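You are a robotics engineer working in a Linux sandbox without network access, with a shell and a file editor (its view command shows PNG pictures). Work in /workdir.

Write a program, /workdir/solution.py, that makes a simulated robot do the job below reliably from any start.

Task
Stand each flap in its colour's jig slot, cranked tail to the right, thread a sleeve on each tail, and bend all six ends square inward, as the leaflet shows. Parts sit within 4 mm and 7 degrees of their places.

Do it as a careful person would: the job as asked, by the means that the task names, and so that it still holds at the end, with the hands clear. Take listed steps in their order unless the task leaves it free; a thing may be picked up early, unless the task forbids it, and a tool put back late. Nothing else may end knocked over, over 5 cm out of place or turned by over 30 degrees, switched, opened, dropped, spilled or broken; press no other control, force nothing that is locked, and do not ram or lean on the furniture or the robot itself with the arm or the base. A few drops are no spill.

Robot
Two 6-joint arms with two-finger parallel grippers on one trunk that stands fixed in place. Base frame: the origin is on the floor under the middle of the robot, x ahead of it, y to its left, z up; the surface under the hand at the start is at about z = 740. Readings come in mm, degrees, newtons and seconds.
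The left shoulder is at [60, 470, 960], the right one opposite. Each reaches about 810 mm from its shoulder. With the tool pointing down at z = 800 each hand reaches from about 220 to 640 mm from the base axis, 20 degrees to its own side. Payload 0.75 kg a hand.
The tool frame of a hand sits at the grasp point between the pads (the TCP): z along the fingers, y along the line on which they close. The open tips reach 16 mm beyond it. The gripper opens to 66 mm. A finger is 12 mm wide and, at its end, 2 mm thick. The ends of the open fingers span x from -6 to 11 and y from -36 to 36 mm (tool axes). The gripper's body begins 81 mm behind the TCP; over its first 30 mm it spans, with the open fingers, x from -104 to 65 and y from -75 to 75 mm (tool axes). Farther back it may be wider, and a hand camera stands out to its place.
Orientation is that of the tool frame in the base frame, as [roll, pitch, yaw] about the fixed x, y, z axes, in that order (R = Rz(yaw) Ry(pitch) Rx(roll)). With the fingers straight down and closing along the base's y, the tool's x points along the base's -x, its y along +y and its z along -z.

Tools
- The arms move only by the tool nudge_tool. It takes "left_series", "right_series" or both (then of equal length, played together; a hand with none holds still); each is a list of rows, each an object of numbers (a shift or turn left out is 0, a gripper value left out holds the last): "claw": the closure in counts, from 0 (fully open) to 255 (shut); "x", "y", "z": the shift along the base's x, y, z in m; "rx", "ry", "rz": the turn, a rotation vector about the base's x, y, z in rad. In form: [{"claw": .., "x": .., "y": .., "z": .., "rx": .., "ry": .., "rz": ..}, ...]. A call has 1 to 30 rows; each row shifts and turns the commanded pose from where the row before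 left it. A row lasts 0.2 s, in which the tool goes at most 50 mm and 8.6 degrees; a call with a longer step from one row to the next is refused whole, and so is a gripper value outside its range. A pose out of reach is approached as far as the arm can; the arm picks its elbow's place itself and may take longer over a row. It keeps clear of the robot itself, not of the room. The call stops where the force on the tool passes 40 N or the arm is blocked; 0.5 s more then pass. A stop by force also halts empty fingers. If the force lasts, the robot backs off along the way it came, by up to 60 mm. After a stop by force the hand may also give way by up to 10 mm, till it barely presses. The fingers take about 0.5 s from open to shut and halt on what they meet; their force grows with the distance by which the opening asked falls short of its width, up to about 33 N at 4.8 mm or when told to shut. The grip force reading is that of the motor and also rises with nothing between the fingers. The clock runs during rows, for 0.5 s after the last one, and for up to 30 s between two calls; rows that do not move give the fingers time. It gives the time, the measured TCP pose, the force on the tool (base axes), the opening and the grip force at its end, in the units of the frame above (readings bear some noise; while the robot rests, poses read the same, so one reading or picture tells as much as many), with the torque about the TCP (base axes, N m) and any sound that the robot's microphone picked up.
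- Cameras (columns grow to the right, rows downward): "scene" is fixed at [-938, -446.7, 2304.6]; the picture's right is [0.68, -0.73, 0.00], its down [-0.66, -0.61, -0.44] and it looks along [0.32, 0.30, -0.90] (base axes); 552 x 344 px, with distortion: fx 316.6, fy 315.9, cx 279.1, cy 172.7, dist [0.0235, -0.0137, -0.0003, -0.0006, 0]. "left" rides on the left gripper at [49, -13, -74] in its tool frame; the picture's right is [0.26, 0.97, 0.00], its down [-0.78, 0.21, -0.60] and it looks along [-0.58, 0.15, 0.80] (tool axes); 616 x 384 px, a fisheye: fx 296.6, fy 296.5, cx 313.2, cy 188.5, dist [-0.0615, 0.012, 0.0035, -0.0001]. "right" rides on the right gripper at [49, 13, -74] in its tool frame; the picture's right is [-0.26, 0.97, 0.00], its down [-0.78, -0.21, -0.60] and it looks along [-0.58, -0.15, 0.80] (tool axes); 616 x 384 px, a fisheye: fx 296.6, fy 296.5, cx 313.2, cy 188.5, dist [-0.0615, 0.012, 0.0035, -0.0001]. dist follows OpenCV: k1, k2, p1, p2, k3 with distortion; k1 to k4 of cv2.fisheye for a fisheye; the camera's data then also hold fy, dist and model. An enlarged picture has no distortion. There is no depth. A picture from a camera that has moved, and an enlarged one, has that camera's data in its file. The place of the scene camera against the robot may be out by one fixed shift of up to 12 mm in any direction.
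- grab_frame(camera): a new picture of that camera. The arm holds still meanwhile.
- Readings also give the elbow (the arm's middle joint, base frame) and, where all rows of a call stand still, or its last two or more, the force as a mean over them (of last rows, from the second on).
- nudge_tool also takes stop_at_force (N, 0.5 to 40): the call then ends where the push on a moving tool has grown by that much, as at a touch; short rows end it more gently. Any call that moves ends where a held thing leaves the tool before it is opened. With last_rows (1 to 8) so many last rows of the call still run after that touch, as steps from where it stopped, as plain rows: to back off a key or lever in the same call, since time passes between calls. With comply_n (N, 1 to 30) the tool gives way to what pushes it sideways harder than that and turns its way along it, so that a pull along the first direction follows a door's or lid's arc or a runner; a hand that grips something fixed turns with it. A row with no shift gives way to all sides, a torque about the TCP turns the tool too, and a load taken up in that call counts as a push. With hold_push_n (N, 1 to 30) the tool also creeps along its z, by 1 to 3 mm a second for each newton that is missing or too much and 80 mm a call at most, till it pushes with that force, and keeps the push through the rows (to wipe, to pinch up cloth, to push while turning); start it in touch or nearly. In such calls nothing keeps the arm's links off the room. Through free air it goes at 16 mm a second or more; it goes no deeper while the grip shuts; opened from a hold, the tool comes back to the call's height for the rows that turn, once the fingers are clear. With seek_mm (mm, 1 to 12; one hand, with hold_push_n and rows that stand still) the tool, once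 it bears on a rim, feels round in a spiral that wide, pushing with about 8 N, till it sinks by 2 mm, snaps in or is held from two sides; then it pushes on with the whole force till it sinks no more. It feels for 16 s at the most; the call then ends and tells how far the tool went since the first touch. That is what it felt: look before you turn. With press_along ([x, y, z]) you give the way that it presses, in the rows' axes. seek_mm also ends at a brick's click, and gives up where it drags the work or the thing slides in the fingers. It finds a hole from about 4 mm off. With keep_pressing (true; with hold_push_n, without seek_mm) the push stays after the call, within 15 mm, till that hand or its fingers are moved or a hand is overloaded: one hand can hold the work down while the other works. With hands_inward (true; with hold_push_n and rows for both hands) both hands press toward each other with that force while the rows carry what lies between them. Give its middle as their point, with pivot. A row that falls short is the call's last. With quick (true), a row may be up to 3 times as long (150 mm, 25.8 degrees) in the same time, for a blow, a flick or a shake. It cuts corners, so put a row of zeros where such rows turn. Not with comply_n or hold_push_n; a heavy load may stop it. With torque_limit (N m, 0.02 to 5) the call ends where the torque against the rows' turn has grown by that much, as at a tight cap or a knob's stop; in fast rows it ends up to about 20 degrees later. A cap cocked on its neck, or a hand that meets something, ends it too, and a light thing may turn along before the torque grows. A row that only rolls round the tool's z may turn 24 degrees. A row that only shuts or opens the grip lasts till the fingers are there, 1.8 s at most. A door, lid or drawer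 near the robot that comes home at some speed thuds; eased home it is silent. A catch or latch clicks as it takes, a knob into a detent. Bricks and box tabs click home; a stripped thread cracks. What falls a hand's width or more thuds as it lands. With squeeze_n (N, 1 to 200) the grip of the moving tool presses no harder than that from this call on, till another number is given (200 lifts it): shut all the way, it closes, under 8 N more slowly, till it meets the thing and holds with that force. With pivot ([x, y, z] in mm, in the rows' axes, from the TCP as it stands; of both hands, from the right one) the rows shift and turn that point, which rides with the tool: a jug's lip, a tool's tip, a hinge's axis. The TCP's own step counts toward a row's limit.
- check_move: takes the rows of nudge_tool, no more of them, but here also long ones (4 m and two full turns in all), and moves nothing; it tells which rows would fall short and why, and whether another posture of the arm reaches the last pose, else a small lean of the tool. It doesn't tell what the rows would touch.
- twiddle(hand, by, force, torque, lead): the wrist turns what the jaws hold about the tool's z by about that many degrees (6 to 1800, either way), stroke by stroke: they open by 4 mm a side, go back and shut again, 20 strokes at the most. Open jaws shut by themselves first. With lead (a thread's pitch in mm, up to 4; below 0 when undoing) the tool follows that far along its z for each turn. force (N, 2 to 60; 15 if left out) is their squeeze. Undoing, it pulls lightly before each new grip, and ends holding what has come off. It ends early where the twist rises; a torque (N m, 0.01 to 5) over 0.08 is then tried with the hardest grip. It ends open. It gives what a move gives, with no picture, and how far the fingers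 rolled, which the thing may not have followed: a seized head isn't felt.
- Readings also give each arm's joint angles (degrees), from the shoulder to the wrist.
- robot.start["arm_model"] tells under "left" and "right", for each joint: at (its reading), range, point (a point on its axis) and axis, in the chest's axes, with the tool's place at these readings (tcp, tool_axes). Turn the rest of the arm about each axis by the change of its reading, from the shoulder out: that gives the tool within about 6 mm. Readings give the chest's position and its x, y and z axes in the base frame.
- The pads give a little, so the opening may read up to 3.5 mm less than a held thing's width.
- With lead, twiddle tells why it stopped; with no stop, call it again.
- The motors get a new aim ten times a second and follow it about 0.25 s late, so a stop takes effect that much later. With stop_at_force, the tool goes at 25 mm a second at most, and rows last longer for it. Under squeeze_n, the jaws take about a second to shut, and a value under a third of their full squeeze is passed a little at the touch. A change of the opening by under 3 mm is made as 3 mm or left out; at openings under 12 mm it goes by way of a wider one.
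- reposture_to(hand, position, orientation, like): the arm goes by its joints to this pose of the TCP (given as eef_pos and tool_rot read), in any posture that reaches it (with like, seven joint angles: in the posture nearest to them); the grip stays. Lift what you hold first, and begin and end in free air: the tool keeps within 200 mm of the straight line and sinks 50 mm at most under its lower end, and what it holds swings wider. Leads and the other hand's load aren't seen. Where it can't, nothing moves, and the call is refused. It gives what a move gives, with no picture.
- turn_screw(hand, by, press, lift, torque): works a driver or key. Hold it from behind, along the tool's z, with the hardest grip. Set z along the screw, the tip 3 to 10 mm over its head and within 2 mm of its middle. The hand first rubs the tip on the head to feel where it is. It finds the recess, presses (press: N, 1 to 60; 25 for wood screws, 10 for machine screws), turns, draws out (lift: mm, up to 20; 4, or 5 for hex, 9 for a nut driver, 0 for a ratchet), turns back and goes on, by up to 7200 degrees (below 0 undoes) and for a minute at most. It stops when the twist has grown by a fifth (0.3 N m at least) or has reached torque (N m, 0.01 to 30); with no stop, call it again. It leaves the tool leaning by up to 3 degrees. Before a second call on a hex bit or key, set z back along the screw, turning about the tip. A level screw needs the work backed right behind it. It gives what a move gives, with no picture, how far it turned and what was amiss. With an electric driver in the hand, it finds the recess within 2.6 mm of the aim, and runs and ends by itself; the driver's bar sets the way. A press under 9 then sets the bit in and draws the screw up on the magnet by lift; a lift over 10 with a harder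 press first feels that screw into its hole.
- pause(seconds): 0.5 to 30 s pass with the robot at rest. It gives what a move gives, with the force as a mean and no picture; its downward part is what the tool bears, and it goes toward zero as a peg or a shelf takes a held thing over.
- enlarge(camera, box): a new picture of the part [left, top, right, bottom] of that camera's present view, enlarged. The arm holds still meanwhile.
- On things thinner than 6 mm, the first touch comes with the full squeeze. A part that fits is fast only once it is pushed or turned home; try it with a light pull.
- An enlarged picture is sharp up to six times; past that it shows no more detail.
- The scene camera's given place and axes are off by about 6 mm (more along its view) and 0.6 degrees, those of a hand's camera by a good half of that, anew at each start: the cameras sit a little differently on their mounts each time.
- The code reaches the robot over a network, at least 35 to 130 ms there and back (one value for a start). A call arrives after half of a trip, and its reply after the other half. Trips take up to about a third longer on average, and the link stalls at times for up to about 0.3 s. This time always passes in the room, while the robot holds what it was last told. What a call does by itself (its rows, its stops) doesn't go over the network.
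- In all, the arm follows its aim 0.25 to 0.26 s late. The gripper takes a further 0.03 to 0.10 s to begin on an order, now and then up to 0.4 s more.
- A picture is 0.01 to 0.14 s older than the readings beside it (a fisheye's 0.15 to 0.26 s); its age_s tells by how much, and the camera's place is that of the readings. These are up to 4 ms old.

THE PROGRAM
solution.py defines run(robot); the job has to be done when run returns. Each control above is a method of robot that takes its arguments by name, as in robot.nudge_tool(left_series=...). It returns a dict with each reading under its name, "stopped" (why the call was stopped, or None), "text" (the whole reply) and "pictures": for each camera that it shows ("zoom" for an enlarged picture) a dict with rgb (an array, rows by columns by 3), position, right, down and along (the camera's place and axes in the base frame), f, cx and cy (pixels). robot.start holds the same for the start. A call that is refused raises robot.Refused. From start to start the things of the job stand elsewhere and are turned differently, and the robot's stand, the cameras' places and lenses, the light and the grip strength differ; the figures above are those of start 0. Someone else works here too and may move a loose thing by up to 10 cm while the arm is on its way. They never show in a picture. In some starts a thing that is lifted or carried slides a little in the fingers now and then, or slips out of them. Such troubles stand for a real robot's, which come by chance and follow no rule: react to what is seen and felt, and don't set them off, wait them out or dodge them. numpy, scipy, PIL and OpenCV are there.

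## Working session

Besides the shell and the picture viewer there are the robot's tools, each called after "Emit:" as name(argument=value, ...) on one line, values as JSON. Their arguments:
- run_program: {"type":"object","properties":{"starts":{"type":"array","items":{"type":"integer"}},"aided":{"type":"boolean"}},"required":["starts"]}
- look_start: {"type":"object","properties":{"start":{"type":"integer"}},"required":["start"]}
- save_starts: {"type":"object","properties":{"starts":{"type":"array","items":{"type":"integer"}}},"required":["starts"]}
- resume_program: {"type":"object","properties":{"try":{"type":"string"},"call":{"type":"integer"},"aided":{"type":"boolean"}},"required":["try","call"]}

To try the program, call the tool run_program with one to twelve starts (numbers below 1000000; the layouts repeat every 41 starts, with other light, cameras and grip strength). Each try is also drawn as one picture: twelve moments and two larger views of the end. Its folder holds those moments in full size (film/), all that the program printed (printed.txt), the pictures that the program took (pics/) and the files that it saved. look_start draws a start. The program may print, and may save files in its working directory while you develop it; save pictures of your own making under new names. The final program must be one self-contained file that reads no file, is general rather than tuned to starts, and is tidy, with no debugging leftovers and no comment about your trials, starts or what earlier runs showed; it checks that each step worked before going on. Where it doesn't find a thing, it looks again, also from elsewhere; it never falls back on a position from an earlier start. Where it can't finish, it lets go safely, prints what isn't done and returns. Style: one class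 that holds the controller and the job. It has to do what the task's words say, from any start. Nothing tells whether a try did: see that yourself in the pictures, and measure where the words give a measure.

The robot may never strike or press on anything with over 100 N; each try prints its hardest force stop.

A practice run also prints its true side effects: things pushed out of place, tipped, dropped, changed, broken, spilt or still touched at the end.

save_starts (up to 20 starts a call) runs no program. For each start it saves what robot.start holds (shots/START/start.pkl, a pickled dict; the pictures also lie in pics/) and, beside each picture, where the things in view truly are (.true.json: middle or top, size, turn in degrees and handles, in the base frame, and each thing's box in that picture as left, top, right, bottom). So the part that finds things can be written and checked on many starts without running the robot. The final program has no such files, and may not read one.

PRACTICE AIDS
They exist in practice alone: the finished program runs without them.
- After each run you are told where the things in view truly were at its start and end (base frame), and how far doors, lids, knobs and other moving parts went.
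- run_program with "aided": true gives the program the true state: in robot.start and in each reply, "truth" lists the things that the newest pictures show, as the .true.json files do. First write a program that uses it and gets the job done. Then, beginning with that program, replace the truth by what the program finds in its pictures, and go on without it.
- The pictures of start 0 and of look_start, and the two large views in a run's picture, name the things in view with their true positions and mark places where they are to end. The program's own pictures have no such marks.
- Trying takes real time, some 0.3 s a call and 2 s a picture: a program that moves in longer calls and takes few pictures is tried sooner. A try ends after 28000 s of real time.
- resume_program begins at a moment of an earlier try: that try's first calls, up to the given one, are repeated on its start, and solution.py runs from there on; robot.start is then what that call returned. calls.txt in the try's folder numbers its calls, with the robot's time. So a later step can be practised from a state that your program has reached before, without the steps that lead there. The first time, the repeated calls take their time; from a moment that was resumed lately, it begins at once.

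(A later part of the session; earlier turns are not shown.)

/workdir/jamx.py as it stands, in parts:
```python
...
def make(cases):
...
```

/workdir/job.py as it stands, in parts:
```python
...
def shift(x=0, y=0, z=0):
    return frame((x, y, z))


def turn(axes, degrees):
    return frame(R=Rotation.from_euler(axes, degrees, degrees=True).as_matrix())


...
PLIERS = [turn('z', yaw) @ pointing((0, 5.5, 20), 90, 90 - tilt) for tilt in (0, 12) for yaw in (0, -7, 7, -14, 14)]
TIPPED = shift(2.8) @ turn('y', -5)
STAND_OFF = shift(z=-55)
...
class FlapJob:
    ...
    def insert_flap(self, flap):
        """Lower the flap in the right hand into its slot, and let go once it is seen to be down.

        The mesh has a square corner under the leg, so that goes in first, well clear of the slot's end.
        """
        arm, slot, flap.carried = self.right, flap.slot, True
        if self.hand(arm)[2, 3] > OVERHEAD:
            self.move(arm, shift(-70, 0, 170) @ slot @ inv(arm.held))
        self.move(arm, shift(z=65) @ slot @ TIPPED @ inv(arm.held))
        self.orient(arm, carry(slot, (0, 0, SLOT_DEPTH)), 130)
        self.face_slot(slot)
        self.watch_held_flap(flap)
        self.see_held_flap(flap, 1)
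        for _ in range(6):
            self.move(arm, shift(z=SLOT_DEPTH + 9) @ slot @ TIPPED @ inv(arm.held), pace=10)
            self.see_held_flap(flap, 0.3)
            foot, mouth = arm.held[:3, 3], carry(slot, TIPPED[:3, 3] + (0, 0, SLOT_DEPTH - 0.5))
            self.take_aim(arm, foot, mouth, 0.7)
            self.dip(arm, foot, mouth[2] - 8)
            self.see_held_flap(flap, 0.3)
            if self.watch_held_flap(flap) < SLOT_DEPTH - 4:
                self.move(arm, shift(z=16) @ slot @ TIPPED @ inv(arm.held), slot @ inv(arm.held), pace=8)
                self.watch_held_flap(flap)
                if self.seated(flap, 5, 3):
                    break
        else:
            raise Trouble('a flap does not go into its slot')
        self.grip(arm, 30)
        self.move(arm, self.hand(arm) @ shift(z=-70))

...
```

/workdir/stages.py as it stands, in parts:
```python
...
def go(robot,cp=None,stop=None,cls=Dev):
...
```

```bash
cd /workdir && head -8 runs/040_start27340/printed.txt; cat dev.py | head -80; cat stages.py
```

```text
(-2, 0, 0, 0) 16 2.8 -5 JAM [ 0.8 -0.6 20.5] end [-2.9  7.5  6.8] corner [-43.1   0.5  25.4]
(-2, 0, 0, 0) 12 2.8 -5 JAM [ 0.8 -0.7 20.7] end [-3.1  6.9  7.2] corner [-43.1   0.3  25.1]
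(-2, 0, 0, 0) 13 4.5 -8 ok  [ 2.5 -0.6 23.1] end [-0.2 -0.4 -0. ] corner [-42.3  -0.2  12.5]
(-2, 0, 3, 0) 16 2.8 -5 JAM [ 2.1 -0.5 25.9] end [-4.2  9.4  6.5] corner [-44.4   0.3  27. ]
(-2, 0, 3, 0) 12 2.8 -5 JAM [ 0.3 -1.  24. ] end [-2.3  9.2  4.8] corner [-43.1   0.8  25.6]
(-2, 0, 3, 0) 13 4.5 -8 ok  [ 2.5 -0.6 25.9] end [-0.6  2.9 -0.1] corner [-42.6   0.3  15.8]
(-3.5, 0, 0, 0) 16 2.8 -5 JAM [ 0.2 -0.6 22.5] end [-3.9  8.7  6.7] corner [-44.1   1.4  26.5]
(-3.5, 0, 0, 0) 12 2.8 -5 JAM [-1.1 -0.6 21.1] end [-4.7  8.   8.1] corner [-44.5   0.9  26.8]
import sys,os,pickle,time,traceback,glob
sys.path.insert(0,'/workdir')
import job
from job import *
np.set_printoptions(precision=2,suppress=True,linewidth=200)
def overlay(pic,O,txt=''):
    im=np.ascontiguousarray(pic.rgb[:,:,::-1]).copy()
    im[pic.free<.5]=im[pic.free<.5]//2+np.array([50,0,0],np.uint8)
    if len(O):
      uv,n,h=drawn(pic,O)
      for s in(-1,1):
        for u,v in np.rint(uv+s*h[:,None]*n).astype(int):
            if 0<=u<im.shape[1]-1 and 0<=v<im.shape[0]-1: im[v:v+2,u:u+2]=(0,0,255)
    im=im[::-1,::-1].copy(); cv2.putText(im,txt,(4,18),0,.6,(0,255,255),2)
    return im
LOG=None
def log(*a):
    global LOG
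    if LOG is None: LOG=open('log.txt','w')
    print(*a,file=LOG,flush=True)
_fit=job.fit
def fit(pic,model,cov,*a,**k):
    t=time.time(); r=_fit(pic,model,cov,*a,**k)
    who,who2=[f.name for f in traceback.extract_stack()[::-1][1:] if f.name not in('fitted','fit_flap','<listcomp>')][:2]
    sc=np.where(np.diag(cov)<.2**2,1/DEG,1); sc[:3]=1
    log(f'  fit p{pic.n} {who}<{who2} share {r.share:.2f} n {r.count} chi {r.x@inv(cov)@r.x:.0f} x',r.x*sc,'sd',np.sqrt(np.diag(r.cov))*sc,f'{time.time()-t:.1f}s')
    pic.k=getattr(pic,'k',-1)+1
    os.makedirs('o',exist_ok=True); cv2.imwrite(f'o/{pic.n:03d}_{pic.k}.jpg',overlay(pic,r.outline,f'{pic.n} {who2} {r.share:.2f}'),[1,88])
    return r
job.fit=fit
_ff=job.fit_flap
def fit_flap(pic,flap,*a):
    r=_ff(pic,flap,*a)
    log(f'  FLAP p{pic.n}',traceback.extract_stack()[-3].name,None if r is None else f'share {r.share:.2f} merit {r.merit-1:.2f} n {r.count} moved {pose6(inv(flap.pose)@r.pose).round(1)} bends {(r.bends/DEG).round(1)}')
    return r
job.fit_flap=fit_flap
def pose6(T): return np.r_[T[:3,3],Rotation.from_matrix(T[:3,:3]).as_euler('xyz',degrees=True)]
class Dev(FlapJob):
    calls=0; npic=0
    def call(s,tool,**a):
        r=super().call(tool,**a); s.calls+=1
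        if r.get('stopped'): log('STOPPED',s.calls,r['text'][:600])
        return r
    def picture(s,arm,ray,half):
        p=super().picture(arm,ray,half); p.n=s.npic; s.npic+=1
        os.makedirs('p',exist_ok=True)
        pickle.dump(dict(rgb=p.rgb,f=p.f,centre=p.centre,free=p.free.astype(bool),hand=s.hand(arm),mount=arm.mount,arm=arm.name,q=s.joints(arm),width=s.width(arm),flaps=[(f.pose,f.bends.copy()) for f in s.flaps],call=s.calls),open(f'p/{p.n:03d}.pkl','wb'))
        return p
    def landed(s,arm,q,way):
        now=s.joints(arm); e=s.hand(arm,now)[:3,3]-s.hand(arm,q)[:3,3]
        log(f'move c{s.calls} t{s.reading["t"]:.0f}',arm.name,next(f.name for f in traceback.extract_stack()[::-1] if f.name not in('landed','follow','move','settle','travel')),'at',s.hand(arm)[:3,3].round(1),'err',e.round(1),'q',(now/DEG).round(0),'dq',(now-q)/DEG,'F',s.reading[arm.name+'_wrist_force'],'w',s.width(arm))
        with open('moves.pkl','ab') as f: pickle.dump((arm.name,q,now,way,s.loads(arm,q),arm.bias.copy(),SAG,FRICTION+LOAD_FRICTION*np.abs(s.loads(arm,q))),f)
        super().landed(arm,q,way)
    def grip(s,arm,width):
        w=super().grip(arm,width); log(f'grip c{s.calls}',arm.name,width,'->',w,s.reading[arm.name+'_finger_force'],s.reading[arm.name+'_wrist_force']); return w
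    def dip(s,arm,point,height):
        a=carry(s.hand(arm),point); tg=s.target; q=s.swing(arm,point,tg); n=s.joints(arm); n[1]=q[1]; m0=carry(s.hand(arm,n),point)-tg
        super().dip(arm,point,height)
        q=s.swing(arm,point,tg); n=s.joints(arm); n[1]=q[1]; m1=carry(s.hand(arm,n),point)-tg
        log('DIP from',(a-tg).round(2),'aimed',m0.round(2),'after',m1.round(2),'depth',(carry(s.hand(arm),point)-tg)[2].round(2))
    def take_aim(s,arm,point,target,w):
        s.target=target; super().take_aim(arm,point,target,w)
    def attempt(s,step,*a):
        def logged(*a):
            try: return step(*a)
            except Trouble:
                e=sys.exc_info(); m=f'TROUBLE c{s.calls} p{s.npic} '+'>'.join(f.name for f in traceback.extract_tb(e[2])[1:] if f.name!='need')+f': {e[1]}'
                log(m); print(m[:200]); raise
        return super().attempt(logged,*a)
    def watch_held_flap(s,flap):
        h=s.right.held.copy(); r=super().watch_held_flap(flap)
        log('WATCH',pose6(inv(h)@inv(s.hand(s.right))@flap.pose).round(1),'in slot',pose6(inv(flap.slot)@flap.pose).round(1)); return r
    def report(s):
        log('work',pose6(s.work_frame()))
        for a in(s.left,s.right):
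            e=s.state[a.errors].reshape(4,6); log(a.name,'off',e[0]/DEG,'give',e[1]/DEG,'fixed',e[2,:3],e[2,3:]/DEG,'mount',a.mount[:3,3],'bias',a.bias.ravel()/DEG)
    def save(s,tag):
        d={k:v for k,v in s.__dict__.items() if k!='robot'}
        pickle.dump(d,open(f'cp_{tag}.pkl','wb')); log('CHECKPOINT',tag,'call',s.calls)
    @classmethod
from dev import *
NAMES=['stood0','stood1','stood2','parked','sleeved0','sleeved1','sleeved2']+[f'bent{e}{i}' for e in(0,1,2) for i in range(3)]+['end']
def go(robot,cp=None,stop=None,cls=Dev):
    j=cls(robot) if cp is None else cls.load(robot,glob.glob(f'/workdir/runs/{cp[0]}*/cp_{cp[1]}.pkl')[0])
    n='prep'
    try:
        if cp is None: j.attempt(j.prepare); j.save('prep')
        for n,(_,f,*a) in list(zip(NAMES,j.steps()))[NAMES.index(cp[1])+1 if cp and cp[1]!='prep' else 0:]:
            j.attempt(f,*a); log('STATE',*[f'{pose6(inv(f.slot)@f.pose).round(1)} {(f.bends/DEG).round(1)}' for f in j.flaps]); j.save(n)
            if n==stop: break
    except Exception as e:
        log(traceback.format_exc()); print('FAILED',n,e)
        for arm in (j.left,j.right):
            with suppress(Trouble): j.let_go(arm)
    j.report()
```

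```bash
cd /workdir && cat > solution.py <<'EOF'
import sys; sys.path.insert(0,'/workdir')
from jamx import *
B=[(-3,0,0,0),(-2,0,3,0),(-2,0,-2,0),(0,0,0,0),(2,0,0,0),(3.5,0,0,0),(3.5,0,3,0),(3.5,0,-2,0),(0,-1.2,0,0),(0,1.2,0,0),(0,0,0,1.5),(0,0,0,-1.5)]
def run(robot): go(robot,cp=('039_start27340','prep'),stop='stood0',cls=make([(b,d,t) for b in B for d,t in((13,(5.5,-8)),(14,(5,-5)))]))
EOF
```

```text
(no output)
```

Emit:
resume_program(try="039_start27340", call=41)

```text
start 27340: the program ran to its end; ended at 504 s after 399 calls; force stops 0; side effects: none; picture: runs/041_start27340/film.png
truly, at the start (base frame, mm): green leaf flap middle [435.0, -12.0, 820.0], turned 0.0 degrees; barrel sleeve middle [430.0, -610.0, 775.0], turned -90.0 degrees; white leaf flap middle [435.0, -77.0, 820.0], turned 0.0 degrees; barrel sleeve middle [430.0, -670.0, 775.0], turned -90.0 degrees; black leaf flap middle [435.0, 53.0, 820.0], turned 0.0 degrees; barrel sleeve middle [430.0, -730.0, 775.0], turned -90.0 degrees; white flap leg end middle [390.0, -75.0, 880.0], turned to 0.0 degrees (shut -110.0, open 110.0); black flap leg end middle [390.0, 55.0, 880.0], turned to -0.0 degrees (shut -110.0, open 110.0); green flap leg end middle [390.0, -10.0, 880.0], turned to -0.0 degrees (shut -110.0, open 110.0); flap jig middle [460.0, -340.0, 781.0], turned -90.0 degrees; flap work board middle [430.0, -340.0, 760.0], turned -90.0 degrees
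truly, at the end (base frame, mm): green leaf flap middle [562.0, -260.0, 759.0], turned -153.0 degrees; barrel sleeve middle [430.0, -610.0, 775.0], turned -90.0 degrees; white leaf flap middle [435.0, -77.0, 820.0], turned 0.0 degrees; barrel sleeve middle [430.0, -670.0, 775.0], turned -90.0 degrees; black leaf flap middle [435.0, 53.0, 820.0], turned 0.0 degrees; barrel sleeve middle [430.0, -730.0, 775.0], turned -90.0 degrees; white flap leg end middle [390.0, -74.0, 880.0], turned to -0.0 degrees (shut -110.0, open 110.0); flap jig middle [460.0, -340.0, 781.0], turned -90.0 degrees; black flap leg end middle [390.0, 56.0, 880.0], turned to -0.0 degrees (shut -110.0, open 110.0); flap work board middle [430.0, -340.0, 760.0], turned -90.0 degrees; white flap tail end middle [480.0, -73.0, 898.0], turned to 0.0 degrees (shut -110.0, open 110.0); black flap tail end middle [480.0, 57.0, 898.0], turned to 0.0 degrees (shut -110.0, open 110.0); green flap tail end middle [557.0, -350.0, 759.0], turned to 0.0 degrees (shut -110.0, open 110.0); green flap leg end middle [629.0, -293.0, 759.0], turned to -0.0 degrees (shut -110.0, open 110.0)
truly, parts that move: white flap leg end turns from -110 (shut) to 110 (open) degrees: 0 at the start, 0 to 0 on the way, -0 at the end; black flap leg end turns from -110 (shut) to 110 (open) degrees: -0 at the start, -0 to -0 on the way, -0 at the end; green flap leg end turns from -110 (shut) to 110 (open) degrees: -0 at the start, -0 to -0 on the way, -0 at the end; black flap tail end turns from -110 (shut) to 110 (open) degrees: 0 at the start, 0 to 0 on the way, 0 at the end; green flap tail end turns from -110 (shut) to 110 (open) degrees: 0 at the start, 0 to 0 on the way, 0 at the end; white flap tail end turns from -110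 (shut) to 110 (open) degrees: -0 at the start, -0 to -0 on the way, 0 at the end
(-3, 0, 0, 0) 13 5.5 -8 ok  [ 2.2 -0.8 22.4] end [ 1.4 -0.7 -0.5] corner [-40.7   1.   11.9]
(-3, 0, 0, 0) 14 5 -5 JAM [ 1.2 -0.8 24. ] end [-1.6  6.2  6.6] corner [-41.9   0.   24. ]
(-2, 0, 3, 0) 13 5.5 -8 ok  [ 3.2 -1.3 25.8] end [ 0.9  1.8 -0.3] corner [-41.2   0.5  14.6]
(-2, 0, 3, 0) 14 5 -5 JAM [ 2.4 -1.3 25.8] end [0.4 9.4 2.5] corner [-41.    0.6  24.2]
(-2, 0, -2, 0) 13 5.5 -8 ok  [ 4.6 -1.  19.5] end [ 1.5 -1.9 -0.5] corner [-40.6   0.8  10.7]
(-2, 0, -2, 0) 14 5 -5 JAM [ 0.7 -0.8 24.2] end [ 0.7 24.2 -4.6] corner [-42.2   0.5  33.8]
(0, 0, 0, 0) 13 5.5 -8 ok  [ 5.5 -1.2 20.1] end [ 1.3  0.3 -0.5] corner [-40.8  -0.3  13. ]
(0, 0, 0, 0) 14 5 -5 ok  [ 3.9 -1.3 25. ] end [ 1.3 -1.2 -0.2] corner [-40.7   0.1  11.6]
(2, 0, 0, 0) 13 5.5 -8 ok  [ 6.8 -1.2 23.4] end [ 1.5 -0.9 -0.2] corner [-40.6  -0.6  12. ]
(2, 0, 0, 0) 14 5 -5 ok  [ 5.4 -0.9 23.5] end [ 1.7 -1.3  0.2] corner [-40.2  -0.7  11.8]
(3.5, 0, 0, 0) 13 5.5 -8 ok  [ 9.8 -1.  22.4] end [ 2.7  0.4 -0.2] corner [-39.3  -0.5  13.3]
(3.5, 0, 0, 0) 14 5 -5 ok  [ 8.3 -0.6 24.8] end [ 2.  -0.7  0.2] corner [-39.9  -1.3  12.5]
(3.5, 0, 3, 0) 13 5.5 -8 ok  [ 8.8 -1.2 24.1] end [2.7 3.5 0. ] corner [-39.3  -0.7  16.5]
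(3.5, 0, 3, 0) 14 5 -5 ok  [ 7.6 -1.3 25.7] end [ 2.8  2.6 -0.1] corner [-39.2  -0.6  15.5]
(3.5, 0, -2, 0) 13 5.5 -8 ok  [ 7.8 -1.  23. ] end [ 2.7 -1.8  0. ] corner [-39.3  -0.3  11.2]
(3.5, 0, -2, 0) 14 5 -5 ok  [ 7.9 -1.1 21. ] end [ 2.3 -1.6  0.3] corner [-39.6  -1.   11.6]
(0, -1.2, 0, 0) 13 5.5 -8 ok  [ 6.3 -1.4 23. ] end [ 2.8 -1.8 -0.1] corner [-39.2   0.5  11.1]
(0, -1.2, 0, 0) 14 5 -5 ok  [ 4.8 -1.3 24.9] end [ 2.3 -1.5  0.1] corner [-39.7  -0.3  11.6]
(0, 1.2, 0, 0) 13 5.5 -8 ok  [ 4.4 -0.9 20.2] end [ 1.2 -1.9 -0.2] corner [-40.8   0.2  11. ]
(0, 1.2, 0, 0) 14 5 -5 ok  [ 5.3 -1.1 21.7] end [ 1.3 -0.8 -0.3] corner [-40.7   0.   12. ]
(0, 0, 0, 1.5) 13 5.5 -8 ok  [ 6.1 -1.4 20.7] end [ 1.3 -0.6  0. ] corner [-40.7  -0.5  12.4]
(0, 0, 0, 1.5) 14 5 -5 ok  [ 3.7 -1.2 25.6] end [ 1.1 -0.  -0. ] corner [-40.9  -0.7  13. ]
(0, 0, 0, -1.5) 13 5.5 -8 ok  [ 4.7 -0.9 23.8] end [ 1.6 -0.5 -0.6] corner [-40.5   1.   12.1]
(0, 0, 0, -1.5) 14 5 -5 ok  [ 4.3 -0.9 24.6] end [ 1.8 -1.4 -0.5] corner [-40.3   1.2  11.3]
FAILED stood0 done
```

```bash
cd /workdir && head -3 runs/041_start27340/printed.txt
```

```text
(-3, 0, 0, 0) 13 5.5 -8 ok  [ 2.2 -0.8 22.4] end [ 1.4 -0.7 -0.5] corner [-40.7   1.   11.9]
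(-3, 0, 0, 0) 14 5 -5 JAM [ 1.2 -0.8 24. ] end [-1.6  6.2  6.6] corner [-41.9   0.   24. ]
(-2, 0, 3, 0) 13 5.5 -8 ok  [ 3.2 -1.3 25.8] end [ 0.9  1.8 -0.3] corner [-41.2   0.5  14.6]
```

```bash
cd /workdir && python - <<'EOF'
s=open('job.py').read()
assert s.count("TIPPED = shift(2.8) @ turn('y', -5)")==1 and s.count("shift(z=16) @ slot @ TIPPED")==1
s=s.replace("TIPPED = shift(2.8) @ turn('y', -5)","TIPPED = shift(5.5) @ turn('y', -8)").replace("shift(z=16) @ slot @ TIPPED","shift(z=13) @ slot @ TIPPED")
open('job.py','w').write(s)
EOF
diff job.py old/job_h_final038.py; cp job.py solution.py; python -c "import solution"; python - <<'EOF'
used=[0,1,3,4,11,34,35,40,*range(42,52),*range(53,70),75,76,117,*range(200,204),205,206,207,209,216,223,239,240,*range(287,294),298,302,305,321,322,439,481,523,565,607,1034,2053,3069,4117,5020,6049,7012,8030,9055,10015,11063,15211,27340,48817,130577,402113,777001]
import random
random.seed(5)
c=[];lay=set()
while len(c)<36:
    n=random.randrange(1000,999999)
    if n not in used and n%41 not in lay: c.append(n); lay.add(n%41)
print(c[:12],c[12:24],c[24:],sep='\n')
EOF
```

```text
478c478
< TIPPED = shift(5.5) @ turn('y', -8)
---
> TIPPED = shift(2.8) @ turn('y', -5)
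1038c1038
<                 self.move(arm, shift(z=13) @ slot @ TIPPED @ inv(arm.held), slot @ inv(arm.held), pace=8)
---
>                 self.move(arm, shift(z=16) @ slot @ TIPPED @ inv(arm.held), slot @ inv(arm.held), pace=8)
[654159, 268853, 778820, 376951, 834820, 724985, 883388, 776839, 968127, 556787, 31414, 489240]
[814651, 990181, 262150, 119705, 390853, 492854, 259550, 400253, 571174, 107927, 262442, 14751]
[767701, 228257, 294058, 191920, 910596, 836869, 648445, 133853, 914734, 220630, 226948, 615613]
```

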